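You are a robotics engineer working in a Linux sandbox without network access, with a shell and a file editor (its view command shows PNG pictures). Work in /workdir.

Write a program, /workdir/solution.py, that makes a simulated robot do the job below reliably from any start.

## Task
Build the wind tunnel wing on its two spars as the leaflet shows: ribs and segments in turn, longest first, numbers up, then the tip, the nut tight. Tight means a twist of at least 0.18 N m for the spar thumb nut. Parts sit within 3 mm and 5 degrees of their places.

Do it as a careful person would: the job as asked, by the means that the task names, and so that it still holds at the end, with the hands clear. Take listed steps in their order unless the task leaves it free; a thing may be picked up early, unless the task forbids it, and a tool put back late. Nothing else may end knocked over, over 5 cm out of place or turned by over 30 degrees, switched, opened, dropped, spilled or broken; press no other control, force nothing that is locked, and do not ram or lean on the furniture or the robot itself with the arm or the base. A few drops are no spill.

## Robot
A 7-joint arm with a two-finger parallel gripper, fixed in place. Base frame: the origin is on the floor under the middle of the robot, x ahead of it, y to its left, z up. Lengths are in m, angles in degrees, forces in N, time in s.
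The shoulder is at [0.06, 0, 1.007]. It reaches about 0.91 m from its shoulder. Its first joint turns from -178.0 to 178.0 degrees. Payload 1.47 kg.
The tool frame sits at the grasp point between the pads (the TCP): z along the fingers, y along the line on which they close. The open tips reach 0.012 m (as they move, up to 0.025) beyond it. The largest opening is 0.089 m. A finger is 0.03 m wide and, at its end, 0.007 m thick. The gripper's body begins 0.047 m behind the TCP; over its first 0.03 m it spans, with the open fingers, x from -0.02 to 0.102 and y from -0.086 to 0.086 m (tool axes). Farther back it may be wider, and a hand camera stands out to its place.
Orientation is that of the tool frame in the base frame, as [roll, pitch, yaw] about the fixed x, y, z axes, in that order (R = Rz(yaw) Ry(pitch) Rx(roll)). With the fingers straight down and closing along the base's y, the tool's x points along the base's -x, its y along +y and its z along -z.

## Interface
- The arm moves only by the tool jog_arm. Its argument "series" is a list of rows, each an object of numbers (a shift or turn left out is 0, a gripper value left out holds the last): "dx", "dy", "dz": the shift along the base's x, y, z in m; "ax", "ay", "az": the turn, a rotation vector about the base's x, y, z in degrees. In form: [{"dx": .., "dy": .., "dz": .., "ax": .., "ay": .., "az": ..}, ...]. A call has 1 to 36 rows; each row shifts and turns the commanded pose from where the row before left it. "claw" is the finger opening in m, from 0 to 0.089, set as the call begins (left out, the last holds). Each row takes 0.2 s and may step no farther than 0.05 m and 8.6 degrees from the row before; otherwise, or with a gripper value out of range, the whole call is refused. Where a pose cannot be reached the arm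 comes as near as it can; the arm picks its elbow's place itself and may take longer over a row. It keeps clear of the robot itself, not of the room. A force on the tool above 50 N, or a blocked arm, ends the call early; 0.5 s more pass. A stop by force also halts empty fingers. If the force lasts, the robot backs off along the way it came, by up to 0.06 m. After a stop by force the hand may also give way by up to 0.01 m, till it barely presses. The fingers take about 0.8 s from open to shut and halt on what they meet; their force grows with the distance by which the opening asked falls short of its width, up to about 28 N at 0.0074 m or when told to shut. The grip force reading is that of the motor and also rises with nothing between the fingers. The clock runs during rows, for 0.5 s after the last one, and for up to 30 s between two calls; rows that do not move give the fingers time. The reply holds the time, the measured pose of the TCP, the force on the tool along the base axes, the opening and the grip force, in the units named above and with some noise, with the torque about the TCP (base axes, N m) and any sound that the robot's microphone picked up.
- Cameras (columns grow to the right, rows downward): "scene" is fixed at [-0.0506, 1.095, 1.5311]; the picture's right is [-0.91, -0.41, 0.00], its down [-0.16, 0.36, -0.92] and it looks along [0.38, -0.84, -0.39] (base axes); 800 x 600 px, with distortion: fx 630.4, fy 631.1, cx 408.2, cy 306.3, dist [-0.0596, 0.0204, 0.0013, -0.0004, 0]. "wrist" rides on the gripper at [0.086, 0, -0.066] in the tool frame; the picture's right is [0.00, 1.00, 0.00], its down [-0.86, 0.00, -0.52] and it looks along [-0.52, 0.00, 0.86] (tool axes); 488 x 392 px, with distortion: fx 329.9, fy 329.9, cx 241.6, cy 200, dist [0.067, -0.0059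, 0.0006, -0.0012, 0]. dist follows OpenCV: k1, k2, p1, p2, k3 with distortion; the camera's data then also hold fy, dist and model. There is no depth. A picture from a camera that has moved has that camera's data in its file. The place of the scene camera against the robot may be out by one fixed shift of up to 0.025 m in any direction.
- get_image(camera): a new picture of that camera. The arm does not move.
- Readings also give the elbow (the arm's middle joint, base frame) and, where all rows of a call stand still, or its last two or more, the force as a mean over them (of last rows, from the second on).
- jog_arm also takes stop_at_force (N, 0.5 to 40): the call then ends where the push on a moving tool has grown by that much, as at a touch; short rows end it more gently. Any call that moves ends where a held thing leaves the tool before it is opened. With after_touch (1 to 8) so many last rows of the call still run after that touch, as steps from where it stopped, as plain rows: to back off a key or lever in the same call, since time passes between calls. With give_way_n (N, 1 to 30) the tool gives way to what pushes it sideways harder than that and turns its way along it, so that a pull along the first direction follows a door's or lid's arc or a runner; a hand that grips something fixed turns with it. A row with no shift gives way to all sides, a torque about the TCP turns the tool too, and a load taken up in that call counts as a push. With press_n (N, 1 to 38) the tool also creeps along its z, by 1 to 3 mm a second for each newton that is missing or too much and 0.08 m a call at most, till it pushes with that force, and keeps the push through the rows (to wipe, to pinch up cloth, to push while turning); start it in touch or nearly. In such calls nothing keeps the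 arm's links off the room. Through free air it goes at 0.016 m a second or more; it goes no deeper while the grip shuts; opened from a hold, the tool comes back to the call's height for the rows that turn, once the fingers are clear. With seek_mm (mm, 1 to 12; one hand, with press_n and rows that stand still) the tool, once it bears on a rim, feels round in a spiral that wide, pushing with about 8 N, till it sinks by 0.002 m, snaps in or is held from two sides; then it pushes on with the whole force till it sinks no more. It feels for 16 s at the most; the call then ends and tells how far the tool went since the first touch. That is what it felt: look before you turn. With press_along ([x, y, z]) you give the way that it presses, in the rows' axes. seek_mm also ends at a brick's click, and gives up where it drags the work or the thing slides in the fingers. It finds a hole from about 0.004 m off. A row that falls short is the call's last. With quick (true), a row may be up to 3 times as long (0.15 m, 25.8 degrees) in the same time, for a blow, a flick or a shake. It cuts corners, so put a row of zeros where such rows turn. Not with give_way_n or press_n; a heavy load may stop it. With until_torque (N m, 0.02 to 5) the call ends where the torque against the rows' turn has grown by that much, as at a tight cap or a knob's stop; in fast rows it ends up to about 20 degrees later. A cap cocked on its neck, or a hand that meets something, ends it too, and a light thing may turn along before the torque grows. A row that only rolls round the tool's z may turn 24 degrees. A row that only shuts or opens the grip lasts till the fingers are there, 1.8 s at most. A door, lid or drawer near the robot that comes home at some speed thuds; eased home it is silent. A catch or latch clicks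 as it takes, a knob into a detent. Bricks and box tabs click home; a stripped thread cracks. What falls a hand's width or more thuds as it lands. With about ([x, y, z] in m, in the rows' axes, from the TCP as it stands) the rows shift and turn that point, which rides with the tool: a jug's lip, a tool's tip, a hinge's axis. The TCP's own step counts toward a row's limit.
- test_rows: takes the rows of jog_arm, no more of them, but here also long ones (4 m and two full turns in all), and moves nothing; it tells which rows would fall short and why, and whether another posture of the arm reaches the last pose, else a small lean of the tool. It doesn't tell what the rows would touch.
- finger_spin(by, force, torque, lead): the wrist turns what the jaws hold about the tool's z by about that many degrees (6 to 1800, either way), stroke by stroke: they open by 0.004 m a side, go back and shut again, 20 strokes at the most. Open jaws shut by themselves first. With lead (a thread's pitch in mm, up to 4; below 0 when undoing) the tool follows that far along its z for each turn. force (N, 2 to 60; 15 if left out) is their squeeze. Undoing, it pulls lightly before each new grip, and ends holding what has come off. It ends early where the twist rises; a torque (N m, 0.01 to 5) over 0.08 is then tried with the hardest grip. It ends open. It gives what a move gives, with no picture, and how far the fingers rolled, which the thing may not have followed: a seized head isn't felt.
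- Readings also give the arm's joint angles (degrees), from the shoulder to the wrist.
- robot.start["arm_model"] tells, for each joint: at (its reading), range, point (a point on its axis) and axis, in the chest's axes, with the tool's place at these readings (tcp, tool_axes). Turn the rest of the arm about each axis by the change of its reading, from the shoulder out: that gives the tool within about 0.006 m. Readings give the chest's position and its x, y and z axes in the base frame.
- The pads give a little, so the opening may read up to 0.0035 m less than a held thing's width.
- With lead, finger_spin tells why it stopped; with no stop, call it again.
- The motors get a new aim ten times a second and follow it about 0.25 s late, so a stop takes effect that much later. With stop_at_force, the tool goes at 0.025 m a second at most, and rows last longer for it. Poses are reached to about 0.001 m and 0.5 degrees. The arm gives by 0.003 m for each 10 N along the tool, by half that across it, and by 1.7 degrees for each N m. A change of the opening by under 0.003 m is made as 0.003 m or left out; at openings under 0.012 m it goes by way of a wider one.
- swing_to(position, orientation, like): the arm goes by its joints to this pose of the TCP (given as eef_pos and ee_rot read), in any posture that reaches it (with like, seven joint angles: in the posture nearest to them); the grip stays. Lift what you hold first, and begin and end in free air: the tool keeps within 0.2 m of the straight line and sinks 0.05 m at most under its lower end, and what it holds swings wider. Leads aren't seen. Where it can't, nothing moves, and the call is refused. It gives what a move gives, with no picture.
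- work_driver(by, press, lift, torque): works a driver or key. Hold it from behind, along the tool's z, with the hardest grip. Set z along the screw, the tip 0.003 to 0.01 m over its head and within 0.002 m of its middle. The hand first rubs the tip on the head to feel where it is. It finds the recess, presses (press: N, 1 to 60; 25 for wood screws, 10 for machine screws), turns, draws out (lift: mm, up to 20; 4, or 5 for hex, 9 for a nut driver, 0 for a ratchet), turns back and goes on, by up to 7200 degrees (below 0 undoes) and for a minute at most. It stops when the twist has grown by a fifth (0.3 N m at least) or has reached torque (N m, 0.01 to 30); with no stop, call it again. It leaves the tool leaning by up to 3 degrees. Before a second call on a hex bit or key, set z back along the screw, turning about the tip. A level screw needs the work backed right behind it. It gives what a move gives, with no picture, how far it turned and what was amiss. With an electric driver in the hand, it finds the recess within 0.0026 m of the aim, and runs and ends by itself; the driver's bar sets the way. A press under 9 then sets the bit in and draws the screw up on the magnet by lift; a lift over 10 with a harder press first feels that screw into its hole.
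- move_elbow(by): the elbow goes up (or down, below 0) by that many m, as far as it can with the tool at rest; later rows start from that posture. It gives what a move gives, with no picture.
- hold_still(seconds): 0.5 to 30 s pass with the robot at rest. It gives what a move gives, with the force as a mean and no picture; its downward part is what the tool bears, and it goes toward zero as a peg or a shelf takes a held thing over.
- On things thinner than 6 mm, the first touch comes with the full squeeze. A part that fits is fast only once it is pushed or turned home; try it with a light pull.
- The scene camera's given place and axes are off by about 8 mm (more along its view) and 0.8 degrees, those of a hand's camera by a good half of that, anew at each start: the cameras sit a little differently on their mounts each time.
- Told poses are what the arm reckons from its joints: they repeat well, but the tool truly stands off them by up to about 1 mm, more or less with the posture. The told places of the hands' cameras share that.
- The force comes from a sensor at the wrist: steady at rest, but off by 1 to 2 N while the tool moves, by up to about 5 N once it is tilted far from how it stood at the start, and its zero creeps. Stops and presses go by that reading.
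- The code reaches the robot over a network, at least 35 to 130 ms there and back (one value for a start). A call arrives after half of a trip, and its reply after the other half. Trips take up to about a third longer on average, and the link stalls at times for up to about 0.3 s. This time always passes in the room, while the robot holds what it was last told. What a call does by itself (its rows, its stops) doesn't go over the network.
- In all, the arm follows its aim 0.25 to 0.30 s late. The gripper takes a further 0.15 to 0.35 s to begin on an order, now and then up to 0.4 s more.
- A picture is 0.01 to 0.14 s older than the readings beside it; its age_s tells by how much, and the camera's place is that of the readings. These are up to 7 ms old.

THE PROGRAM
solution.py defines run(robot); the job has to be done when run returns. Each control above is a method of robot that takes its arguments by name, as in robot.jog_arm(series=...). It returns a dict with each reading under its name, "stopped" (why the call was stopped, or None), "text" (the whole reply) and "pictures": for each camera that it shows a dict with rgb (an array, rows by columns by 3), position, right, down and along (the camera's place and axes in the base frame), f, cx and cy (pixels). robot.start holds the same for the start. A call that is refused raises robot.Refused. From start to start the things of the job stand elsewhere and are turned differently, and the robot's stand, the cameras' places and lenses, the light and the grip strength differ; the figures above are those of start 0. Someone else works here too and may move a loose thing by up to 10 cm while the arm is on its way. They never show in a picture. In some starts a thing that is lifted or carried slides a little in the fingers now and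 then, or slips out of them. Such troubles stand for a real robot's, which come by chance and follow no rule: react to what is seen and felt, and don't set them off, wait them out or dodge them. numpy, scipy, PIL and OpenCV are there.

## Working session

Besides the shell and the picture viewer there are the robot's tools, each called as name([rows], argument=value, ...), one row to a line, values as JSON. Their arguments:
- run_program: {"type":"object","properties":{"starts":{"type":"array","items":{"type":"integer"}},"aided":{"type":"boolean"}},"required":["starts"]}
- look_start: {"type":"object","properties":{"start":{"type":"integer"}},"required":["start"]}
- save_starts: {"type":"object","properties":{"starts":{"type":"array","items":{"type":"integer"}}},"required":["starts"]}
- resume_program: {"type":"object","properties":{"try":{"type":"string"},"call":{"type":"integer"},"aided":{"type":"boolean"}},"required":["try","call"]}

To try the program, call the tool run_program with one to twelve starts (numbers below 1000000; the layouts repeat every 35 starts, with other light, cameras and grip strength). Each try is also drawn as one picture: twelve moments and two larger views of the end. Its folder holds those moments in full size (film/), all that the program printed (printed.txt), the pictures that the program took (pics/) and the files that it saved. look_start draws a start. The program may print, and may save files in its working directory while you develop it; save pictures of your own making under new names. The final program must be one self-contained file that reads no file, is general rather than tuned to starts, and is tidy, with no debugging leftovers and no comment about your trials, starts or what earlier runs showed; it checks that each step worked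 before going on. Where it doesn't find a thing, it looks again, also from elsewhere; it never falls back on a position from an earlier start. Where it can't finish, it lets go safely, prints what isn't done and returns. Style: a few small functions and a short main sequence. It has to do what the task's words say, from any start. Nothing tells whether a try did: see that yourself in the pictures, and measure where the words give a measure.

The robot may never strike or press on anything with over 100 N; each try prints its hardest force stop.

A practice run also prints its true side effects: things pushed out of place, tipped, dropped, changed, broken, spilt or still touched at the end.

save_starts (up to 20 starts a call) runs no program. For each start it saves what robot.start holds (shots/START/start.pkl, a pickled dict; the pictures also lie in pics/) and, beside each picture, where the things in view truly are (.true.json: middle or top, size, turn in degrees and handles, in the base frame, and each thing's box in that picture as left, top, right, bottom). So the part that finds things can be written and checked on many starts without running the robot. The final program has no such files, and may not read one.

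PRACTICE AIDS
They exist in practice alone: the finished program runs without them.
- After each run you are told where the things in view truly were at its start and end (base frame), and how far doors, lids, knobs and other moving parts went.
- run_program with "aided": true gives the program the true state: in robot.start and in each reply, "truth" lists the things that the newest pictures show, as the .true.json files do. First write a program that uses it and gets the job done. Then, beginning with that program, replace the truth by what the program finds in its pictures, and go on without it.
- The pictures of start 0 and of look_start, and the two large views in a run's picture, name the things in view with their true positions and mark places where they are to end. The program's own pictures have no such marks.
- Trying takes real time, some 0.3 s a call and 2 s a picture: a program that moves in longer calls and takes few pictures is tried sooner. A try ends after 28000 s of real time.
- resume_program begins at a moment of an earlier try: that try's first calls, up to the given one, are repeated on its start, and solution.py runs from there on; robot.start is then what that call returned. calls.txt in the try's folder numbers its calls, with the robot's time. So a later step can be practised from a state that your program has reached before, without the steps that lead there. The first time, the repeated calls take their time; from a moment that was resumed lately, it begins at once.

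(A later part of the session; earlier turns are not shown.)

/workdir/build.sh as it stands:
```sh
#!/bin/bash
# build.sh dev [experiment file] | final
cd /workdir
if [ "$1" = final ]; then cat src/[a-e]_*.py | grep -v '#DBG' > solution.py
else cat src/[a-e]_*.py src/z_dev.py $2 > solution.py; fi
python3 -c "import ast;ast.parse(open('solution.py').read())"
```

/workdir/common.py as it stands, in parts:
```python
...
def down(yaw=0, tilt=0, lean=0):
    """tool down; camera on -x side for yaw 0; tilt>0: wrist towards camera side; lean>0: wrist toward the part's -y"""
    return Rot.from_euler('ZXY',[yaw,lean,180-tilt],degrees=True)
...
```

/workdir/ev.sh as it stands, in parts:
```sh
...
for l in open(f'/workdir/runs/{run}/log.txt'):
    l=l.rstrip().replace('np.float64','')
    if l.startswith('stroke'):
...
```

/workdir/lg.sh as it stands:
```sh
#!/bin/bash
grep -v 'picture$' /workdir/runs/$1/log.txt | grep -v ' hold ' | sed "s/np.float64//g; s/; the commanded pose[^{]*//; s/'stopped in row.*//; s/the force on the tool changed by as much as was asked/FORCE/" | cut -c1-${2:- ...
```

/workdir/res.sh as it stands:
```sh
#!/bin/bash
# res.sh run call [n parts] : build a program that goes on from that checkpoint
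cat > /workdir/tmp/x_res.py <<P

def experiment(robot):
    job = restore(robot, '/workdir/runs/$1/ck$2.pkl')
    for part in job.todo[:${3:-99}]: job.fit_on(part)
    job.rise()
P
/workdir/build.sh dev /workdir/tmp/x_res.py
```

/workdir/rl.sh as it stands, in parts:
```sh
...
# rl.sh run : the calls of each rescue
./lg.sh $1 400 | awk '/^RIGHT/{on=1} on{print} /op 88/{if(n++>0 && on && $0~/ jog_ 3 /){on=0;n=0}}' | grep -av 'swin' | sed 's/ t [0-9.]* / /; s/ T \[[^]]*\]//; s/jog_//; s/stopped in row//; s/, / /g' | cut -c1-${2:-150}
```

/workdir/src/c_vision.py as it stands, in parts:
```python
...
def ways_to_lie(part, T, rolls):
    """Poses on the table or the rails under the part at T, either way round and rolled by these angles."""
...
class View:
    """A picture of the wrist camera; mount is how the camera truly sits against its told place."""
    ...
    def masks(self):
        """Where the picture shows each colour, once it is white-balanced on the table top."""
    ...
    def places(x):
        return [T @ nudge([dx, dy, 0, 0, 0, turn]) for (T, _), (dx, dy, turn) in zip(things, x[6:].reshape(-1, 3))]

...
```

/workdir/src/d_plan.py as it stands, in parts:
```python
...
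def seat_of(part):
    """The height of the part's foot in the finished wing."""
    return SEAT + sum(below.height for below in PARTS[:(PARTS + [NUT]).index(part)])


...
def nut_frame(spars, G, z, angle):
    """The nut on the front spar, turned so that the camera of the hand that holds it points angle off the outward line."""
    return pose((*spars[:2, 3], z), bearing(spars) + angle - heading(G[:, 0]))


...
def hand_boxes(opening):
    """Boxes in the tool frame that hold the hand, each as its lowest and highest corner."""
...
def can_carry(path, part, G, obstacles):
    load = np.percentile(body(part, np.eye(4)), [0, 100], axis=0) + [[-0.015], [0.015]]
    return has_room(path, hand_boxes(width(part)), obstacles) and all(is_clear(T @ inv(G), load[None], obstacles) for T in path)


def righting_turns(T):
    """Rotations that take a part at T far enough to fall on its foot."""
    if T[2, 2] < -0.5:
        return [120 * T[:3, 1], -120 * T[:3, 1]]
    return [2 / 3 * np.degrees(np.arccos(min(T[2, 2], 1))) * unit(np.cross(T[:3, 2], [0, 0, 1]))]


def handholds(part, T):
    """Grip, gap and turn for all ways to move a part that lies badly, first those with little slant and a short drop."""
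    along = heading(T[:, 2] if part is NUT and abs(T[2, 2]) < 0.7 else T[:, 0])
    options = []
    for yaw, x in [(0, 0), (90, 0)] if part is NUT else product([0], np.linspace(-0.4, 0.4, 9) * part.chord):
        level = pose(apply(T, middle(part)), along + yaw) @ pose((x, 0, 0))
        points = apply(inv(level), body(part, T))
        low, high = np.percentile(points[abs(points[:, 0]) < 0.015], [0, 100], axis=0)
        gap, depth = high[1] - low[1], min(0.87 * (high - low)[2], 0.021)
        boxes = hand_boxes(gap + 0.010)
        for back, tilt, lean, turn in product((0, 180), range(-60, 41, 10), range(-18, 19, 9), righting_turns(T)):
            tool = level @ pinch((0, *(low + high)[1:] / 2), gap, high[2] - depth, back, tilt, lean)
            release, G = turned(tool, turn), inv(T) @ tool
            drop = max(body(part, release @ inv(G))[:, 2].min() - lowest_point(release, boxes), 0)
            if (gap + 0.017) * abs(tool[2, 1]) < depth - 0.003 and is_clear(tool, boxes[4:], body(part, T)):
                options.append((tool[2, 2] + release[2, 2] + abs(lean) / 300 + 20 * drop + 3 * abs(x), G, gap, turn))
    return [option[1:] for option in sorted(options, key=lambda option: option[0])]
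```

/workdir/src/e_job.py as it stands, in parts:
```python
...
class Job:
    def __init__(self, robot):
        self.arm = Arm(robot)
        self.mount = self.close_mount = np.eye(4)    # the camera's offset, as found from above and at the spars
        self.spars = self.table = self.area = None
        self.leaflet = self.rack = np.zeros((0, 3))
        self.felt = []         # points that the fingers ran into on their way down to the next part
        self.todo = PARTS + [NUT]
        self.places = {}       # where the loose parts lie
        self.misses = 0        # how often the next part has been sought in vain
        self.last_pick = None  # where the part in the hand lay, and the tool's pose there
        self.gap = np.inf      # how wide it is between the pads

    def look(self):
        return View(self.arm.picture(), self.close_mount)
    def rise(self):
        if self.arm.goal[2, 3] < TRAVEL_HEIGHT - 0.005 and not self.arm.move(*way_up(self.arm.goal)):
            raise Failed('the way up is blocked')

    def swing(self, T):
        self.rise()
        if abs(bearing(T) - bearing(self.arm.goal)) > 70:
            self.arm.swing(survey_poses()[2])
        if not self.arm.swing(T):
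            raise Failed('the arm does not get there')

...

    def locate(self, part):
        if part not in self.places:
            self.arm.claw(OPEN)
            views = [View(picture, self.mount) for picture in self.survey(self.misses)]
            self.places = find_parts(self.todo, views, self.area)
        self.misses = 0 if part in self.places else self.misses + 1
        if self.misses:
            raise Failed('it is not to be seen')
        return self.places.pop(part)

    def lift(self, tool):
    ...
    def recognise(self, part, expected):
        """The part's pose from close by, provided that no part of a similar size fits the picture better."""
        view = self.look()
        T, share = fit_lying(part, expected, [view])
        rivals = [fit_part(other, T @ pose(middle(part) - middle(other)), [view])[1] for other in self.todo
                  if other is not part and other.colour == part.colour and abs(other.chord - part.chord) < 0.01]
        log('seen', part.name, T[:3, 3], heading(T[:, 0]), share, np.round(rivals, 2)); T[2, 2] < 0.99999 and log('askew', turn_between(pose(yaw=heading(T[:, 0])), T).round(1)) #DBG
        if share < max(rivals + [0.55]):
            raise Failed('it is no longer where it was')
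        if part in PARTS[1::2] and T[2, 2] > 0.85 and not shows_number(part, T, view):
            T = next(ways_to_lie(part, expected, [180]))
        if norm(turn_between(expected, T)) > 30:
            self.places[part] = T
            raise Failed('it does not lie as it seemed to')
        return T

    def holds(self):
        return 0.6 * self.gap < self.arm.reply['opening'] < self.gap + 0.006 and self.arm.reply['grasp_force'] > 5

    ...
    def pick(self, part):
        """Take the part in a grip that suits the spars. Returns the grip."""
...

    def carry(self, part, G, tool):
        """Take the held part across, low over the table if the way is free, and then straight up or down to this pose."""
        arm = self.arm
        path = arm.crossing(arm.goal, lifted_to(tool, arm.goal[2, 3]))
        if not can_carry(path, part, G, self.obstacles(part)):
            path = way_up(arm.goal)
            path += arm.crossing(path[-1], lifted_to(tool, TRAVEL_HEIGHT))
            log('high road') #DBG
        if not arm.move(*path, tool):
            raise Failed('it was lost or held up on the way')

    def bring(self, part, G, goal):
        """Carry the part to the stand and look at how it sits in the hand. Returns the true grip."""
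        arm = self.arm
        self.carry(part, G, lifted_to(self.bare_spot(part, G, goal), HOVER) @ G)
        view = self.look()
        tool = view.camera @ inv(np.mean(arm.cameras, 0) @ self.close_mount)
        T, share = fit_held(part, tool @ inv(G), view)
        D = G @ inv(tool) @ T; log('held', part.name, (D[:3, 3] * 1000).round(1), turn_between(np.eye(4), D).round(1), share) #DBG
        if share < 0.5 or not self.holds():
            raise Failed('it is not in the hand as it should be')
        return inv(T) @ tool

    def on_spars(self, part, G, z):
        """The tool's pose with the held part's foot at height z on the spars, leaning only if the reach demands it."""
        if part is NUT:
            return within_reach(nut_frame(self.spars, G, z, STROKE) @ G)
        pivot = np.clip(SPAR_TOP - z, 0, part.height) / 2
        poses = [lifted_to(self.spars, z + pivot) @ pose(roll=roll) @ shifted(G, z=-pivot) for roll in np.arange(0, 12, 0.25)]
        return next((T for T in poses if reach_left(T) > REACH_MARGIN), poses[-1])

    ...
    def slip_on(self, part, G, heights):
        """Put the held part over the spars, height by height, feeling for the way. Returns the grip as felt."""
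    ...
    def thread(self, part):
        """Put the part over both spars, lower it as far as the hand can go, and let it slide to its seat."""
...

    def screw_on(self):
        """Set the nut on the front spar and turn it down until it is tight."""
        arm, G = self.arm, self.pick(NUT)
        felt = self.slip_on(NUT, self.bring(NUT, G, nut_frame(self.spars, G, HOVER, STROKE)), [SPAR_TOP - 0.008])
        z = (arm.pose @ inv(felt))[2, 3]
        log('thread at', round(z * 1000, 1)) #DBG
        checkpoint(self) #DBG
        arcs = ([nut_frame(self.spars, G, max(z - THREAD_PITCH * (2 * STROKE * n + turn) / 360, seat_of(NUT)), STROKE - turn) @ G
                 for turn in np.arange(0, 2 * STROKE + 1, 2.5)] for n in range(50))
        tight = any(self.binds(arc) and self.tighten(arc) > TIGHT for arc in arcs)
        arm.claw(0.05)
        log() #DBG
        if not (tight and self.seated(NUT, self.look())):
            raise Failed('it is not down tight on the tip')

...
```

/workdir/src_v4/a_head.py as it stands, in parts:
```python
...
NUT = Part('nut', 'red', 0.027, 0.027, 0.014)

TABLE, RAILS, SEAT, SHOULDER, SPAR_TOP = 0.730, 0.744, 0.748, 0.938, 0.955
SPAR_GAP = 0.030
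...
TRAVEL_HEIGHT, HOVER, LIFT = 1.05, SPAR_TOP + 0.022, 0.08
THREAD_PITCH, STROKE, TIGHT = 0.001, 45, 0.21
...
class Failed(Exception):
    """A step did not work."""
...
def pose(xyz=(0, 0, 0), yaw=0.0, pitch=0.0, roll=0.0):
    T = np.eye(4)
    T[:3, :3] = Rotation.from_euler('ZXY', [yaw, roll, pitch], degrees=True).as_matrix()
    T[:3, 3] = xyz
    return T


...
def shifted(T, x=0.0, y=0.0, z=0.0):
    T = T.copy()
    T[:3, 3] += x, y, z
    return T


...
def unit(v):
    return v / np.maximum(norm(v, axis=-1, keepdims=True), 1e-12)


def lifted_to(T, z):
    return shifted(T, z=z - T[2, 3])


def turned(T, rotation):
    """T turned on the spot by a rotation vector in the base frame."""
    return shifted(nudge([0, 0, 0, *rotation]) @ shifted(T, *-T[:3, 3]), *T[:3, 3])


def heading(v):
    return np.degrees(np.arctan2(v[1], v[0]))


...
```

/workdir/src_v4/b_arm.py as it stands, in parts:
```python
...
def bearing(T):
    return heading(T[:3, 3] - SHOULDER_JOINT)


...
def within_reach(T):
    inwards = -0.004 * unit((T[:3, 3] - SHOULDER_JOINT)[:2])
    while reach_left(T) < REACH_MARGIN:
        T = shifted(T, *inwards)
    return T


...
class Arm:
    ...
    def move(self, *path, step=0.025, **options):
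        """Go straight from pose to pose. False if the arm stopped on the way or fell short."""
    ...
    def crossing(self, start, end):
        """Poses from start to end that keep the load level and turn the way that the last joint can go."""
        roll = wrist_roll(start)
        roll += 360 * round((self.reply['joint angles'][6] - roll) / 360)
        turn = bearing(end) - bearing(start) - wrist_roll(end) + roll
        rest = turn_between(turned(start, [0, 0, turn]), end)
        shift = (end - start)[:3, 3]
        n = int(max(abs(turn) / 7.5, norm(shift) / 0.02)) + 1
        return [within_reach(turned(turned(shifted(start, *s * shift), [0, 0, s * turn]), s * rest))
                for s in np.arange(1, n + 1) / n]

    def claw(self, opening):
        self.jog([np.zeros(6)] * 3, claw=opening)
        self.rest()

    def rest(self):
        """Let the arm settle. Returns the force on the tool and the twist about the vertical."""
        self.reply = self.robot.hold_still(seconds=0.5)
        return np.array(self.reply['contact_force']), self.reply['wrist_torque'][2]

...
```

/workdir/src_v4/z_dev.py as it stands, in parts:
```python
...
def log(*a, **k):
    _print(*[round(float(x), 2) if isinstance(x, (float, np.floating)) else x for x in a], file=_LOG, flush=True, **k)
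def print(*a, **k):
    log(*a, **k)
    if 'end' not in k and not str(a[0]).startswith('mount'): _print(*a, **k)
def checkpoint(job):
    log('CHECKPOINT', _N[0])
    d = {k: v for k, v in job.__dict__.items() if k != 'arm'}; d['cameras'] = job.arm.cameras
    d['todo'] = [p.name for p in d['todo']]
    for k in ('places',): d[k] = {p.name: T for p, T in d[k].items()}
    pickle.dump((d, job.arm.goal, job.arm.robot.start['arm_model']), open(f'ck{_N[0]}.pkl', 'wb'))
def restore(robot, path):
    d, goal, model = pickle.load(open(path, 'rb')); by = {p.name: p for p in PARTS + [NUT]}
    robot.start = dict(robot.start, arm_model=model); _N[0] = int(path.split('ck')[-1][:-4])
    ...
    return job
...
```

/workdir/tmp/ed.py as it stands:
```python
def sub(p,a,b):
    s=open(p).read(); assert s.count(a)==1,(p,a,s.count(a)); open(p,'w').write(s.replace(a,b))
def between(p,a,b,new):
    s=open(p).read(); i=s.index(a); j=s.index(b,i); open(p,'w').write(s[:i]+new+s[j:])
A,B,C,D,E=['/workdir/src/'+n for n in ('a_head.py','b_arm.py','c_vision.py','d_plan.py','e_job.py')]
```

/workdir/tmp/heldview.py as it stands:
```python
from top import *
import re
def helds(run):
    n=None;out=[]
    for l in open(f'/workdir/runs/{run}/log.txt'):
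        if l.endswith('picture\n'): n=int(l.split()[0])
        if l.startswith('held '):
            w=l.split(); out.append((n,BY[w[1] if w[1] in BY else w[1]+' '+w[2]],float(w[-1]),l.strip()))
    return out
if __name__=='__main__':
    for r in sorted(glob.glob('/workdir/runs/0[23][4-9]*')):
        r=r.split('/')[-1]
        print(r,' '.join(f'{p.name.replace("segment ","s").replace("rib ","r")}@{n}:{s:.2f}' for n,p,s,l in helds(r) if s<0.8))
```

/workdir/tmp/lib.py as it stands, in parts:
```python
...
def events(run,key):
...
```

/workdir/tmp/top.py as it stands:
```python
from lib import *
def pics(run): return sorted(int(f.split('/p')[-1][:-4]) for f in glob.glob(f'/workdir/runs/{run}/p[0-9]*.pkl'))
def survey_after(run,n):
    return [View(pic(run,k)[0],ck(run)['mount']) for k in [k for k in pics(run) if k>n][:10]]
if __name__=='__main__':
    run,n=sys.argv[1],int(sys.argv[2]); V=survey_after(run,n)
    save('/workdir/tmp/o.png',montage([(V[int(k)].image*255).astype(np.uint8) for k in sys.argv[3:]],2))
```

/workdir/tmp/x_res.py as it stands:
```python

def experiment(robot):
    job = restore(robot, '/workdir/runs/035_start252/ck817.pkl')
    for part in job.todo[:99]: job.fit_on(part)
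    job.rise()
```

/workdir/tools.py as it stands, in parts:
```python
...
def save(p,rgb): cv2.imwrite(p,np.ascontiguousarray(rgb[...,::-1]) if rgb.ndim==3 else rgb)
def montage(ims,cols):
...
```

```bash
cd /workdir; ./ev.sh 038_start265 '^nut|rib 106' | sed 's/; commanded pose is n//g' | cut -c1-420; echo; ./ev.sh 038_start277 'seg 115' | cut -c1-500; ./lg.sh 038_start277 180 | grep -a -B3 -A1 'left the tool' | sed 's/ q \[[^]]*\]//; s/ T \[[^]]*\]//'; ./lg.sh 038_start265 180 | grep -a -B22 -A4 'not on the spar' | sed 's/ q \[[^]]*\]//'
```

```text
rib 106 -147|s0.97|s0.96 !575:22: held thing left tool; commanded pose is |rib 106: it was lost or held up on the way <survey>
rib 106 [8 -14 0] -132|s0.98|askew [8.6 -13.4 0.3]|s0.97|askew [8.4 -13.2 0.3]|rib 106: the grip did not hold <survey>
rib 106 [4 -10 0] -132|s0.98|askew [4.9 -10.9 0.3]|s0.97|askew [5.1 -11.1 0.3] !669:4: held thing left tool|rib 106: it was lost or held up on the way <survey>
rib 106 -152|s0.97|s0.97|rib 106: the grip did not hold <survey>
rib 106 [1 -1 0] -153|s0.97|s0.96|held [-0.6 0.1 0.3] [0.5 0 -0.2] 0.89|r918 903 0.89|seated -0.6 0.89 0.89 0.0|ck777
nut 0|s0.79|s0.78|held [-0.8 0.6 -0.2] [-0.5 -0.5 0] 0.81 !849:5: held thing left tool|nut: it did not get over the spars <survey>
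nut [-4 -21 -0] 0|s0.82|askew [-2.7 9.4 0.2]|s0.76 !896:5: held thing left tool|nut: the grip did not hold <survey>
nut [-2 -24 -0] 0|s0.82|askew [-5.6 9.5 0.5]|s0.68|held [0.8 0.1 -4.3] [3.1 0.3 -0.2] 0.63|thread at 947.2|ck952|nut: it is not on the spar|nut: it is not to be seen|nut: it is not to be seen|nut: it is not to be seen|nut: it is not to be seen|nut: it is not to be seen|Stopped: nut could not be put on Not done: nut.

seg 115 139|s0.94|s0.9 !379:6: held thing left tool; commanded pose is n|segment 115: it was lost or held up on the way <survey>|segment 115 0.88 [94];|RIGHT [0.7216 -0.1296 0.7436] -0.06 22.35 [-55 -29 0] [0.5851 -0.2196 0.7655] [0.38 0.59 -0.71] 10
seg 115 [16 8 0] 139|s0.75|askew [85.5 43.3 1.6]|segment 115: it is no longer where it was <survey>|segment 115 0.86 [94];|RIGHT [0.7217 -0.1297 0.7431] -0.07 22.43 [-56 -29 0] [0.5763 -0.1819 0.7656] [-0.15 -0.68 -0.71] -7
seg 115 [16 8 -0] -41|s0.86|askew [83.2 40.3 2.1]|s0.9|askew [82.7 39.7 2.3] !466:9: held thing left tool; commanded pose is n|segment 115: it was lost or held up on the way !467: thud <survey>|segment 115: it is not to be seen <survey>|segment 115: it is not to be seen <survey>|segment 115: it is not to be seen <survey>|segment 115: it is not to be seen <survey>|segment 115: it is not to be seen|Stopped: segment 115 could not be put on Not done: segment 115, rib 106, segment 106, tip, nut.
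  375 jog_ 3 t 644.7 [0.5867, -0.2978, 0.7561] F [-0.3, 0.1, 0.4] op 25.3 28.1  
  377 jog_ 5 t 647.4 [0.5864, -0.2975, 0.8365] F [-0.4, -0.2, -0.3] op 25.3 28.0  
  378 jog_ 36 t 655.2 [0.6157, -0.1259, 0.8599] F [0.0, -0.5, 0.2] op 25.3 28.2  
  379 jog_ 6 t 656.9 [0.6151, -0.1254, 0.9827] F [0.0, -0.2, 0.4] op 0.0 20.2 stopped in row 6: the held thing left the tool{
segment 115: it was lost or held up on the way
  932 swin 0 t 1579.7 [0.5593, -0.0372, 1.0499] F [0.9, -0.9, 1.0] T [0.12, 0.17, 0.06] op 88.5 0.0  
  933 jog_ 13 t 1583.7 [0.5591, -0.0371, 0.8402] F [1.1, -1.0, 1.3] T [0.15, 0.22, 0.06] op 36.7 0.0  
seen nut [ 0.5673 -0.0398  0.728 ] -0.36 0.82 []
askew [-5.6  9.5  0.5]
  936 jog_ 3 t 1587.8 [0.5612, -0.0359, 0.7989] F [0.9, -0.6, 1.2] T [0.1, 0.18, 0.02] op 36.7 0.1 stopped in row 3: FORCE{
  937 jog_ 1 t 1588.6 [0.5608, -0.0354, 0.8005] F [0.9, -1.3, 1.3] T [0.19, 0.18, 0.04] op 36.7 0.2  
seen nut [ 0.5697 -0.0385  0.73  ] -0.36 0.68 []
  940 jog_ 10 t 1592.9 [0.5598, -0.0364, 0.7634] F [0.9, -0.7, 2.0] T [0.15, 0.23, 0.07] op 36.7 0.1 stopped in row 10: FORCE{
  941 jog_ 1 t 1593.7 [0.5595, -0.0368, 0.7643] F [0.7, -0.9, 1.2] T [0.12, 0.16, 0.05] op 36.7 0.0  
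  942 jog_ 3 t 1595.5 [0.5602, -0.0365, 0.766] F [0.9, -0.8, 4.0] T [0.14, 0.18, 0.06] op 25.4 28.0  
  944 jog_ 5 t 1598.1 [0.5597, -0.0362, 0.8445] F [0.9, -1.0, 1.0] T [0.14, 0.18, 0.05] op 25.4 28.3  
  945 jog_ 14 t 1601.5 [0.513, -0.1165, 1.0073] F [0.3, -0.4, 0.2] T [0.02, 0.05, 0.01] op 25.4 27.9  
held nut [ 0.8  0.1 -4.3] [ 3.1  0.3 -0.2] 0.63
  948 jog_ 7 t 1605.7 [0.6415, -0.041, 1.0117] F [0.2, -0.8, 0.4] T [0.07, 0.05, 0.04] op 25.4 28.2  
  949 jog_ 4 t 1607.1 [0.6416, -0.0408, 0.9922] F [0.2, -0.7, 0.9] T [0.03, 0.09, 0.03] op 25.4 27.9  
  951 jog_ 8 t 1610.5 [0.6418, -0.0408, 0.9814] F [0.3, -0.8, 0.8] T [0.02, 0.06, 0.03] op 25.4 27.9  
hole 947.2 [ 0.  -0.1] [0.4 0.8]
thread at 947.2
CHECKPOINT 952
  953 jog_ 3 t 1613.3 [0.6418, -0.0408, 0.9816] F [0.3, -0.7, 1.0] T [0.03, 0.08, 0.04] op 36.7 0.1  
  955 jog_ 12 t 1617.3 [0.6442, -0.0419, 0.977] F [0.4, -0.2, 1.1] T [-0.03, 0.1, 0.01] op 36.7 0.1  
  957 jog_ 3 t 1620.4 [0.6437, -0.0435, 0.9817] F [-0.6, -1.7, 5.8] T [-0.01, 0.14, 0.02] op 0.0 21.6  
nut: it is not on the spar
  959 jog_ 3 t 1623.7 [0.6436, -0.0435, 0.9819] F [0.5, -0.6, 0.9] T [0.04, 0.1, 0.03] op 38.6 0.0  
  961 jog_ 3 t 1625.9 [0.6427, -0.0418, 1.0501] F [0.2, -0.4, 0.6] T [0.01, 0.05, 0.01] op 38.6 0.1  
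  962 jog_ 3 t 1627.7 [0.6435, -0.0419, 1.0502] F [0.3, -0.3, 1.0] T [-0.02, 0.08, 0.01] op 88.5 0.0  
  964 swin 0 t 1631.0 [0.3907, 0.3198, 1.1001] F [-0.1, -0.2, 0.7] T [-0.02, -0.01, -0.03] op 88.5 0.1  
```

```bash
cd /workdir && for r in runs/038*; do ./ev.sh $(basename $r) '^nut' | tail -1 | sed 's/.*|held/held/' | cut -c1-220; done; cd tmp; python3 - <<'E'
from heldview import *
run='038_start265'; c=ck(run)
ns=[n for n,p in events(run,'seen') if p is NUT]+[n for n,p,s,l in helds(run) if p is NUT]
ns.sort(); print(ns); ims=[]
for n in ns:
    P,r=pic(run,n); V=View(P); m=V.masks['red']; ys,xs=np.nonzero(m); ctr=(float(np.median(xs)),float(np.median(ys)))
    ims.append(cv2.resize(cv2.getRectSubPix(P['rgb'],(130,130),ctr),None,fx=2.8,fy=2.8,interpolation=cv2.INTER_CUBIC))
save('/workdir/tmp/o.png',montage(ims,4))
E
```

```text
held [-0.2 -0.2 -0.1] [-0.3 1 0] 0.67|thread at 947.4|ck549 0 3 -1 3 1 2 2 3 1 4 3 1 0 -2 6 -1 5 0 5 0 5 5 3 6 3 1 3 !772:16: torque grew by amount asked; commanded p 2 -3s -4s -6s -10s -9s -13s -24s -24s -2s 16s 17s 16s
held [-0.4 1.1 -1.1] [-0.5 -0.7 -0] 0.75|B953.2|y[-1.4 -0.3]|thread at 946.9|ck610 -1 -1 -2 0 -1 -1 -1 2 2 1 2 3 1 3 0 1 2 -2 -3 -1 0 1 0 -1 1 0 0 !833:19: torque grew by amount asked; commanded p -10 10s 31s 28s 15s|bor
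held [-1 0.3 -0.3] [-0.4 -0.8 -0] 0.78|thread at 947.7|ck550 0 -1 -2 -2 -2 2 -1 2 -2 -3 3 -1 -2 -2 1 0 -1 -3 0 2 0 3 -1 -3 0 -2 -1 !773:16: torque grew by amount asked; commanded p 0 1s -7s -6s -9s -17s -11s -20s -21s 3s
held [0.8 0.1 -4.3] [3.1 0.3 -0.2] 0.63|thread at 947.2|ck952|nut: it is not on the spar|nut: it is not to be seen|nut: it is not to be seen|nut: it is not to be seen|nut: it is not to be seen|nut: it is not to be seen|S
held [0 -0.5 0] [-0.1 -0.9 0] 0.79|y[-0.3 -1]|thread at 947.4|ck571 -1 1 -1 -2 0 -1 3 -1 -1 1 0 -2 -1 -2 -1 0 -2 -1 -3 -3 -3 -3 -2 -1 -3 -2 -2 !794:19: torque grew by amount asked; commanded p 9 19s 12s 14s 11s 8s 6s -2s
held [-1 0.6 -0.2] [-0.7 0.1 -0] 0.75|B954.1|y[-1.3 -0.4]|thread at 947.2|ck585 0 1 -1 -3 -1 -1 1 -2 -1 2 2 -3 0 1 0 1 -2 0 -1 -2 -1 0 -2 -3 -1 1 -3 !808:19: torque grew by amount asked; commanded p 0 17s 15s 14s 8s 7s 8
held [0 -0.5 -0.4] [-1.3 0 -0.1] 0.7|B954.1|B954.1|B954.1|y[-1.2 -0.2]|B951.7|y[-1 -0.2]|thread at 947.1|ck547 -3 -3 -1 -1 1 0 -1 -1 0 -1 -2 -2 -2 -1 0 0 -3 -3 -3 -1 -1 1 -3 -1 -1 0 -2 !770:19: torque grew by amount aske
held [-1 -0.2 -0.7] [1.3 -0.2 -0.6] 0.8|B953.7|y[-0.4 -0.7]|thread at 947.0|ck622 3 0 2 3 2 2 3 -3 -1 -2 -2 -3 2 2 2 0 3 -1 0 0 -2 -1 -2 -1 -1 0 3 !845:19: torque grew by amount asked; commanded p -7 24s 27s 10s|borne 0.
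held [-0.1 0 -0.4] [-0.1 -0.9 0] 0.83|B953.4|y[-1.1 -0.4]|thread at 946.1|ck560 -1 -5 1 -1 -1 -3 0 -2 -1 -2 1 -1 1 1 -1 1 -2 3 0 2 1 1 -1 -4 2 -1 2 !783:16: torque grew by amount asked; commanded p -3 3s 7s 2s 0s -10s -9
held [-0.5 0.1 -1.1] [-0.8 -1.3 -0.2] 0.78|y[-0.3 -0.4]|B953.0|y[-0.2 -0.8]|thread at 946.4|ck566 1 -2 0 1 1 2 -2 0 1 4 4 1 3 3 5 2 0 1 1 1 4 -2 1 5 3 -1 2 0 !797:4: torque grew by amount asked; commanded po 6 -19s -16s 
[838, 841, 848, 888, 892, 935, 939, 947]
```

View /workdir/tmp/o.png

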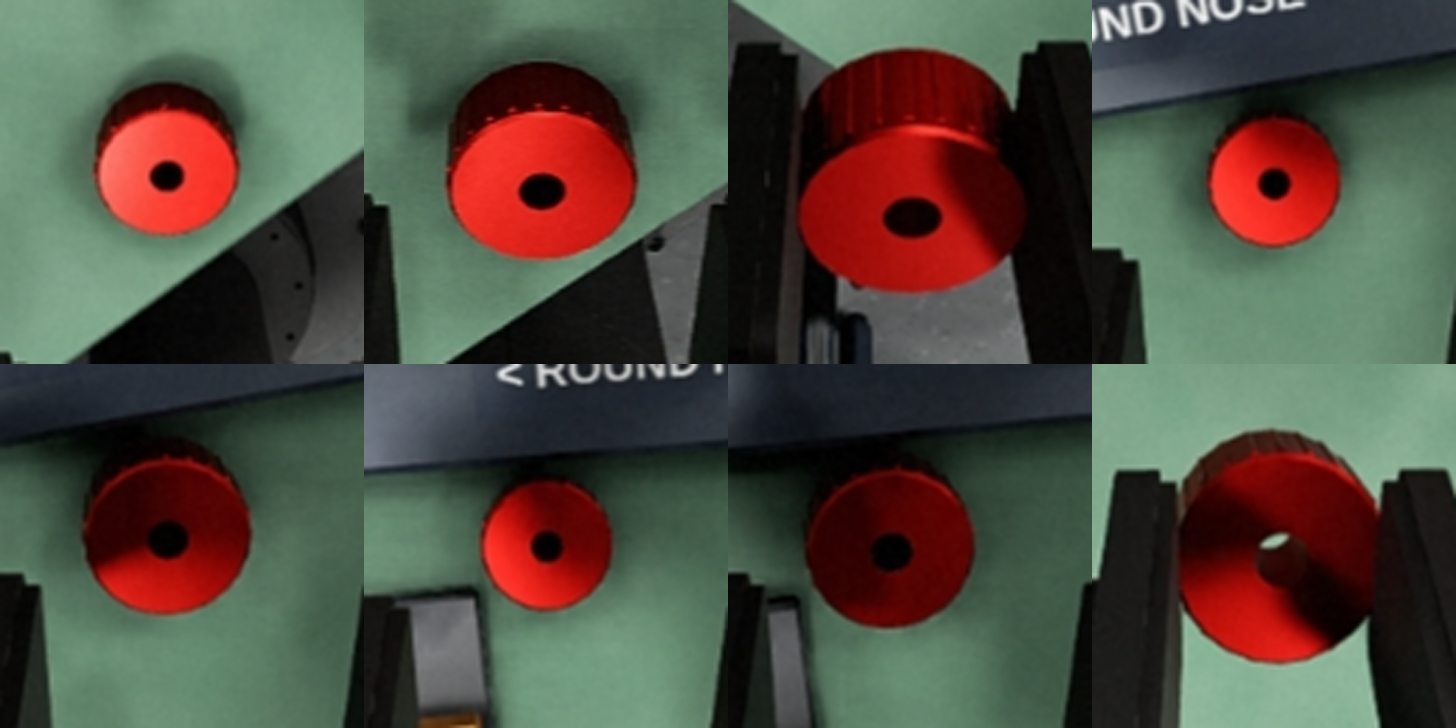

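```bash
cd /workdir && for r in runs/038* runs/035*; do grep -a -B4 '^thread at' $r/log.txt | grep -av '^yield' | sed 's/np.float64//g; s/ q \[[^]]*\]//; s/ T \[[^]]*\]//; s/ t [0-9.]* / /; s/: the force on.*/ FORCE/; s/op [0-9. ]*//' | tr '\n' '|' | tr -s ' ' | cut -c1-250; echo; done; ls tmp/x_*; cat tmp/x_stage2.py 2>/dev/null | head -50
```

```text
 547 hold 0 [0.6433, -0.0912, 0.9887] F [0.1, 0.4, -0.3] | 548 jog_ 8 [0.6434, -0.0911, 0.9774] F [-0.1, -0.1, -0.2] stopped in row 8 FORCE| 549 hold 0 [0.6434, -0.0911, 0.9774] F [-0.1, -0.1, -0.3] |hole 947.4 [-0.2 -0.5] [ 0.1 -0.2]|thread at 947.4

 609 hold 0 [0.6985, -0.0369, 0.9764] F [-3.7, -0.6, 0.3] |hole 946.9 [-3.7 -0.7] [-1.2 -0.3]| 610 jog_ 1 [0.6985, -0.0369, 0.9764] F [-1.0, 0.0, -0.2] |thread at 946.9|

 548 hold 0 [0.7013, 0.0157, 0.9842] F [0.4, -0.3, -0.1] | 549 jog_ 8 [0.7014, 0.0149, 0.974] F [0.5, -0.6, -0.2] | 550 hold 0 [0.7015, 0.0149, 0.9743] F [0.4, -0.6, -0.2] |hole 947.7 [ 0. -0.3] [-0.3 -0.4]|thread at 947.7|

 950 hold 0 [0.6415, -0.041, 0.9926] F [0.2, -0.7, 0.9] | 951 jog_ 8 [0.6418, -0.0408, 0.9814] F [0.3, -0.8, 0.8] | 952 hold 0 [0.6418, -0.0408, 0.9816] F [0.2, -0.8, 0.7] |hole 947.2 [ 0. -0.1] [0.4 0.8]|thread at 947.2|

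 570 hold 0 [0.7008, -0.0352, 0.9737] F [-0.4, -3.3, -0.9] |hole 947.4 [-0.6 -2.3] [-0.4 -0.3]| 571 jog_ 1 [0.7008, -0.0353, 0.9737] F [0.4, -2.7, -1.4] |thread at 947.4|

 584 hold 0 [0.7015, 0.0149, 0.9736] F [-3.4, -0.4, -3.0] |hole 947.1 [-3.2 -0.9] [-1.3 -0.5]| 585 jog_ 1 [0.7015, 0.0149, 0.9737] F [-0.7, 0.1, -3.9] |thread at 947.2|

 546 hold 0 [0.5997, -0.1361, 0.9739] F [-1.5, -1.0, -0.2] |hole 947.1 [-2.3 -0.4] [-0.7 -0.9]| 547 jog_ 1 [0.5997, -0.136, 0.9739] F [1.6, -2.5, -0.6] |thread at 947.1|

 621 hold 0 [0.6522, -0.0337, 0.9739] F [-0.8, -1.8, 1.0] |hole 946.9 [-0.8 -1.5] [ 0.1 -0.5]| 622 jog_ 1 [0.6522, -0.0337, 0.974] F [0.4, -1.3, 0.3] |thread at 947.0|

 559 hold 0 [0.6504, 0.0142, 0.9728] F [-2.5, -0.9, 1.5] |hole 946.1 [-2.7 -1.1] [-0.9 -0.4]| 560 jog_ 1 [0.6503, 0.0142, 0.9728] F [0.7, 0.0, 1.0] |thread at 946.1|


 565 hold 0 [0.6975, -0.038, 0.9765] F [-0.6, -1.7, -0.7] |hole 946.4 [-0.4 -1.7] [-0.3 -0.2]| 566 jog_ 1 [0.6975, -0.038, 0.9765] F [0.0, -1.1, -1.8] |thread at 946.4|

 708 hold 0 [0.6998, 0.0136, 0.9733] F [-2.1, -1.0, 0.8] |hole 946.1 [-2.7 -0.7] [-1.1 -0.5]| 709 jog_ 1 [0.6997, 0.0136, 0.9733] F [1.9, -0.4, -0.1] |thread at 946.1|


 534 hold 0 [0.6458, 0.0579, 0.9781] F [-1.4, -1.8, 0.1] |hole 947.6 [-2.8 -1. ] [-0.5 -0.8]| 535 jog_ 1 [0.6458, 0.058, 0.9781] F [3.0, -2.2, -0.7] |thread at 947.6|

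 941 hold 0 [0.7494, -0.0358, 0.9869] F [0.1, 0.9, 0.3] | 942 jog_ 8 [0.7492, -0.0364, 0.9758] F [0.2, 0.8, 0.3] stopped in row 8 FORCE| 943 hold 0 [0.7492, -0.0364, 0.9758] F [0.1, 0.9, 0.3] |hole 947.2 [0. 0.] [ 0.3 -0.4]|thread at 947.2|

 651 hold 0 [0.7484, 0.0111, 0.9752] F [-2.6, -1.5, 0.5] |hole 946.9 [-2.4 -1.8] [-0.3 -0.9]| 652 jog_ 1 [0.7481, 0.0107, 0.9742] F [1.0, -1.2, -1.9] |thread at 945.9|

 566 hold 0 [0.6, 0.0155, 0.9733] F [-2.9, -0.6, 1.7] |hole 946.3 [-3.1 -0.4] [-0.8 -0.7]| 567 jog_ 1 [0.6, 0.0155, 0.9733] F [0.7, -2.0, 0.5] |thread at 946.3|


 501 hold 0 [0.7007, -0.0351, 0.9737] F [-1.6, -2.1, 0.7] |hole 946.8 [-2. -2.2] [-1. -1.5]| 502 jog_ 1 [0.7006, -0.0351, 0.9737] F [0.2, -0.8, 0.4] |thread at 946.8|

tmp/x_beside.py
tmp/x_res.py
tmp/x_stage.py
tmp/x_stage2.py
tmp/x_stage3.py

def experiment(robot):
    global righting_turns
    job = restore(robot, '/workdir/runs/031_start215/ck248.pkl'); by = {p.name: p for p in PARTS + [NUT]}
    real = righting_turns
    def recover(part):
        for _ in range(3):
            try:
                job.pick(part); print('picked', part.name); job.put_back(part); return
            except Failed as e:
                print('recover', part.name, e); job.put_back(part)
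    recover(NUT)
    for name in 'segment 151', 'rib 160':
        righting_turns = lambda T: [120 * T[:3, 1], -120 * T[:3, 1]]; part = by[name]
        for _ in range(3):
            try:
                job.set_right(part, job.locate(part)); break
            except Failed as e:
                print('stage', name, e); job.put_back(part)
        job.places.pop(part, None); righting_turns = real
        try:
            T = job.locate(part); job.places[part] = T
            print('staged', name, T[:3, 3].round(3), T[:3, 2].round(2))
        except Failed as e: print('stage', name, e)
        checkpoint(job)
        recover(part)
```

```bash
cd /workdir && cat > tmp/x_nut.py <<'E'

def experiment(robot):
    job = restore(robot, '/workdir/runs/038_start265/ck952.pkl'); arm = job.arm
    arm.move(shifted(arm.goal, z=0.04), step=0.005)
    T0, tool = job.last_pick
    spot = shifted(lifted_to(arm.goal, 0.80), x=-0.10, y=-0.2)
    arm.move(lifted_to(spot, arm.goal[2, 3]), spot)
    arm.move(lifted_to(spot, 0.75), step=0.003, stop_at_force=3)
    arm.claw(0.04); job.rise()
    job.places = {}
    checkpoint(job)
    try:
        job.screw_on()
    except Failed as e:
        print('failed', e)
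    job.rise()
E
./build.sh dev tmp/x_nut.py
```

```text
(no output)
```

resume_program(try="038_start265", call=952)

```text
start 265: the program ran to its end; ended at 2452 s after 461 calls; force stops 0; side effects: none; picture: runs/039_start265/film.png
truly, at the start (base frame, m): first wing rib middle [0.49, 0.235, 0.746], turned 2.0 degrees; first wing segment middle [0.569, -0.227, 0.74], turned 0.0 degrees; second wing rib middle [0.487, 0.353, 0.746], turned 2.0 degrees; second wing segment middle [0.507, -0.407, 0.741], turned -1.0 degrees; third wing rib middle [0.495, 0.058, 0.746], turned 2.0 degrees; third wing segment middle [0.524, -0.3, 0.74], turned 4.0 degrees; fourth wing rib middle [0.492, 0.176, 0.746], turned 2.0 degrees; fourth wing segment middle [0.484, -0.487, 0.74], turned 18.0 degrees; fifth wing rib middle [0.497, -0.001, 0.746], turned 2.0 degrees; fifth wing segment middle [0.463, -0.126, 0.74], turned -162.0 degrees; sixth wing rib middle [0.493, 0.117, 0.746], turned 2.0 degrees; sixth wing segment middle [0.483, -0.356, 0.74], turned -1.0 degrees; seventh wing rib middle [0.488, 0.294, 0.746], turned 2.0 degrees; seventh wing segment middle [0.567, -0.119, 0.74], turned 86.0 degrees; wing tip middle [0.676, -0.311, 0.736], turned -24.0 degrees; spar thumb nut middle [0.385, -0.292, 0.737], turned 141.0 degrees
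truly, at the end (base frame, m): first wing rib middle [0.651, -0.07, 0.75], turned -90.0 degrees; first wing segment middle [0.652, -0.07, 0.763], turned -90.0 degrees; second wing rib middle [0.651, -0.068, 0.776], turned -90.0 degrees; second wing segment middle [0.651, -0.068, 0.789], turned -90.0 degrees; third wing rib middle [0.651, -0.066, 0.802], turned -90.0 degrees; third wing segment middle [0.651, -0.066, 0.815], turned -90.0 degrees; fourth wing rib middle [0.651, -0.064, 0.828], turned -90.0 degrees; fourth wing segment middle [0.65, -0.065, 0.841], turned -90.0 degrees; fifth wing rib middle [0.651, -0.063, 0.854], turned -90.0 degrees; fifth wing segment middle [0.651, -0.063, 0.866], turned -90.0 degrees; sixth wing rib middle [0.651, -0.061, 0.879], turned -89.0 degrees; sixth wing segment middle [0.651, -0.06, 0.892], turned -90.0 degrees; seventh wing rib middle [0.651, -0.059, 0.905], turned -92.0 degrees; seventh wing segment middle [0.651, -0.059, 0.918], turned -92.0 degrees; wing tip middle [0.651, -0.057, 0.935], turned -92.0 degrees; spar thumb nut middle [0.651, -0.036, 0.948], turned -26.0 degrees
failed it is not down tight on the tip
```

```bash
cd /workdir && ./ev.sh 039_start265 | cut -c1-700; ./lg.sh 039_start265 200 | sed 's/ q \[[^]]*\]//' | grep -a -B5 -A14 '^thread at'
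```

```text
|ck958 <survey>
nut 0|s0.82|s0.78|held [-1.5 0.7 -0.3] [-0.1 -0.6 0] 0.8|thread at 947.1|ck1010 1 0 0 0 0 0 1 0 0 -1 0 0 -1 1 0 0 0 0 1 0 0 0 0 0 0 0 -1 0 0 -1 -1 0 0 -1 0 -1 -1 0 0 0 0 0 -1 0 -1 0 0 0 1 0|failed it is not down tight on the tip
held nut [-1.5  0.7 -0.3] [-0.1 -0.6  0. ] 0.8
  1006 jog_ 8 t 1691.3 [0.6526, -0.0344, 1.0033] F [0.3, 0.4, 0.6] T [-0.07, 0.06, -0.02] op 26.5 27.6  
  1007 jog_ 4 t 1692.8 [0.6528, -0.0346, 0.9843] F [0.6, 0.0, 0.9] T [0.0, 0.1, -0.01] op 26.5 27.7  
  1009 jog_ 8 t 1696.1 [0.6526, -0.035, 0.9735] F [0.8, -0.1, 0.7] T [0.0, 0.13, -0.01] op 26.5 27.9  
hole 947.1 [ 0.2 -0.2] [ 0.1 -0.6]
thread at 947.1
CHECKPOINT 1010
  1011 jog_ 3 t 1698.9 [0.6526, -0.0349, 0.9738] F [0.6, -0.1, 1.0] T [0.0, 0.1, -0.01] op 36.3 0.0  
  1013 jog_ 12 t 1703.0 [0.6513, -0.0367, 0.973] F [0.1, 0.1, 0.3] T [-0.02, 0.04, -0.01] op 36.3 0.0  
  1015 jog_ 3 t 1705.8 [0.6511, -0.0365, 0.9733] F [0.4, 0.1, 1.1] T [0.03, 0.11, -0.01] op 26.1 27.8  
  1017 jog_ 19 t 1711.3 [0.6511, -0.0363, 0.9734] F [0.3, -0.2, 0.9] T [0.01, 0.06, -0.01] op 26.1 27.5  
stroke 0 0.01 0.9
  1019 jog_ 3 t 1713.9 [0.6511, -0.0363, 0.9734] F [0.5, -0.2, 0.8] T [0.02, 0.09, -0.01] op 37.1 0.1  
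  1021 jog_ 12 t 1717.9 [0.6516, -0.0366, 0.9731] F [0.7, -0.5, 0.4] T [0.07, 0.14, 0.01] op 37.1 0.0  
  1023 jog_ 3 t 1720.6 [0.6517, -0.0359, 0.9735] F [0.4, 0.3, 1.3] T [0.1, 0.14, -0.01] op 26.1 27.5  
  1025 jog_ 19 t 1726.0 [0.6517, -0.0363, 0.9735] F [1.0, -1.1, 3.3] T [0.04, 0.15, -0.01] op 26.1 27.6  
stroke 0 0.0 3.7
  1027 jog_ 3 t 1728.7 [0.6516, -0.0361, 0.9728] F [0.4, -0.4, 0.8] T [0.05, 0.08, -0.01] op 36.7 0.1  
  1029 jog_ 12 t 1732.7 [0.6512, -0.0362, 0.9728] F [0.6, -0.8, 0.9] T [0.11, 0.11, -0.01] op 36.7 0.0  
  1031 jog_ 3 t 1735.3 [0.6512, -0.0363, 0.973] F [0.6, -0.5, 1.0] T [0.08, 0.11, -0.01] op 25.7 28.2  
```

```bash
cd /workdir/tmp; python3 - <<'E'
from heldview import *
ims=[]
for run,k in (('038_start265',0),('039_start265',0)):
    ns=[n for n,p in events(run,'seen') if p is NUT][:2]+[n for n,p,s,l in helds(run) if p is NUT][:1]
    for n in ns:
        P,r=pic(run,n); V=View(P); m=V.masks['red']; ys,xs=np.nonzero(m); ctr=(float(np.median(xs)),float(np.median(ys)))
        im=cv2.resize(cv2.getRectSubPix(P['rgb'],(110,110),ctr),None,fx=4.5,fy=4.5,interpolation=cv2.INTER_CUBIC)
        ims.append((255*(im/255)**0.6).astype(np.uint8))
save('/workdir/tmp/o.png',montage(ims,3))
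E
```

```text
(no output)
```

View /workdir/tmp/o.png

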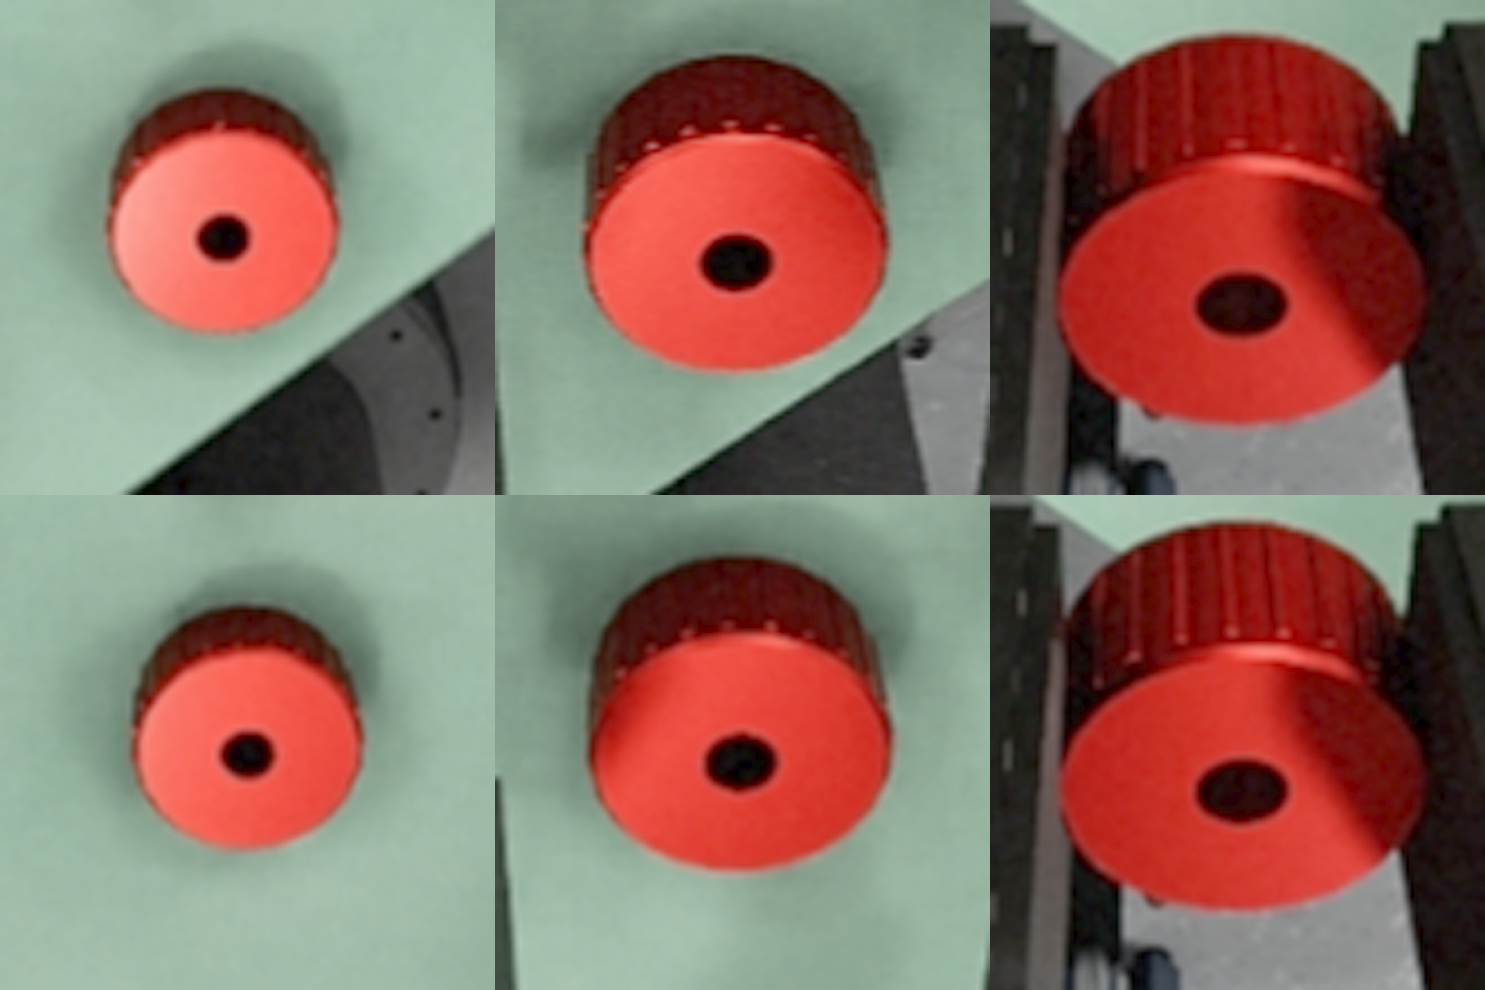

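```bash
cd /workdir && python3 - <<'E'
import sys; sys.path.insert(0,'tmp')
from ed import *
sub(A, "TABLE, RAILS, SEAT, SHOULDER, SPAR_TOP = 0.730, 0.744, 0.748, 0.938, 0.955", "TABLE, RAILS, SEAT, SHOULDER, THREAD, SPAR_TOP = 0.730, 0.744, 0.748, 0.938, 0.947, 0.955")
sub(A, '''def heading(v):''', '''def tilt_onto(v, direction):
    """The shortest rotation that turns v to this direction."""
    return np.degrees(np.arccos(np.clip(v @ direction, -1, 1))) * unit(np.cross(v, direction))


def heading(v):''')
sub(B, "        roll += 360 * round((self.reply['joint angles'][6] - roll) / 360)\n",
       "        if abs(roll) > 150:\n            roll = np.copysign(180, self.reply['joint angles'][6]) + roll % 360 - 180\n")
between(D, "def righting_turns(", "def handholds(", '''def righting_turns(part, T, axis):
    """Rotations that take a part at T far enough to fall on its foot; a nut on its head first goes onto its rim."""
    if T[2, 2] < -0.5:
        return [sign * (90 if part is NUT else 120) * axis for sign in (1, -1)]
    return [2 / 3 * tilt_onto(T[:3, 2], [0, 0, 1])]


''')
sub(D, "    along = heading(T[:, 2] if part is NUT and abs(T[2, 2]) < 0.7 else T[:, 0])\n",
       "    along = heading(T[:, 0]) if part is not NUT else heading(T[:, 2]) if abs(T[2, 2]) < 0.7 else bearing(T) + 90\n")
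sub(D, "        boxes = hand_boxes(gap + 0.010)\n        for back, tilt, lean, turn in product((0, 180), range(-60, 41, 10), range(-18, 19, 9), righting_turns(T)):",
       "        boxes, turns = hand_boxes(gap + 0.010), righting_turns(part, T, level[:3, 1])\n        for back, tilt, lean, turn in product((0, 180), range(-60, 41, 10), range(-18, 19, 9), turns):")
sub(D, "+ [[-0.015], [0.015]]", "+ [[-0.025], [0.025]]")
sub(E, "        self.gap = np.inf      # how wide it is between the pads\n",
       "        self.gap = np.inf      # how wide it is between the pads\n        self.nut_up = np.array([0, 0, 1])    # where the nut's upper face is taken to point\n")
sub(E, "    def locate(self, part):", '''    def as_known(self, part, T):
        """The nut looks the same from both faces, so its pose is turned over where that suits what is known of it."""
        return T @ pose((0, 0, part.height), roll=180) if part is NUT and T[:3, 2] @ self.nut_up < 0 else T

    def locate(self, part):''')
sub(E, "        return self.places.pop(part)\n", "        return self.as_known(part, self.places.pop(part))\n")
sub(E, """            T = next(ways_to_lie(part, expected, [180]))
""", """            T = next(ways_to_lie(part, expected, [180]))
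        T = self.as_known(part, T)
""")
sub(E, """        self.rise()
        self.carry(part, G, shifted(release, z=0.03))
""", """        upright = [turned(tool, tilt_onto(tool[:3, 2], [0, 0, -1])) for tool in (arm.goal, release)]
        self.carry(part, G, *upright, shifted(release, z=0.03))
        if part is NUT:
            self.nut_up = (release @ inv(G))[:3, 2]
""")
between(E, "    def carry(self", "    def bring(", '''    def carry(self, part, G, *stations):
        """Take the held part past these tool poses, as low as the way is free, and straight up or down to the last."""
        arm, obstacles = self.arm, self.obstacles(part)
        for z in np.linspace(arm.goal[2, 3], TRAVEL_HEIGHT, 8):
            path = [within_reach(lifted_to(arm.goal, z))]
            for tool in stations:
                path += arm.crossing(path[-1], lifted_to(tool, z))
            if can_carry(path, part, G, obstacles):
                break
        z > arm.goal[2, 3] and log('high road', z) #DBG
        if not arm.move(*path, stations[-1]):
            raise Failed('it was lost or held up on the way')

''')
between(E, "    def screw_on(self):", "        tight = any(", '''    def catch_thread(self, G):
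        """Push the nut lightly onto the thread. Wrong way up, it does not catch and goes right down."""
        arm = self.arm
        arm.move(self.on_spars(NUT, G, seat_of(NUT)), step=0.001, stop_at_force=3)
        arm.rest()
        log('thread at', round((arm.pose @ inv(G))[2, 3] * 1000, 1)) #DBG
        if self.holds() and (arm.pose @ inv(G))[2, 3] < (seat_of(NUT) + THREAD) / 2:
            self.nut_up = np.array([0, 0, -1])
            arm.move(self.on_spars(NUT, G, HOVER), step=0.006)
            raise Failed('it does not catch the thread this way up')

    def screw_on(self):
        """Set the nut on the front spar and turn it down until it is tight."""
        arm, G = self.arm, self.pick(NUT)
        self.catch_thread(self.slip_on(NUT, self.bring(NUT, G, nut_frame(self.spars, G, HOVER, STROKE)), [THREAD]))
        checkpoint(self) #DBG
        arcs = ([nut_frame(self.spars, G, max(THREAD - THREAD_PITCH * (2 * STROKE * n + turn) / 360, seat_of(NUT)), STROKE - turn) @ G
                 for turn in np.arange(0, 2 * STROKE + 1, 2.5)] for n in range(50))
''')
E
python3 - <<'E'
import numpy as np
for roll,q in ((170,165),(170,-172),(-170,175),(-155,-150),(155,160)):
    print(roll,q,np.copysign(180,q)+roll%360-180)
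E
./res.sh 039_start265 958
```

```text
170 165 170.0
170 -172 -190.0
-170 175 190.0
-155 -150 -155.0
155 160 155.0
```

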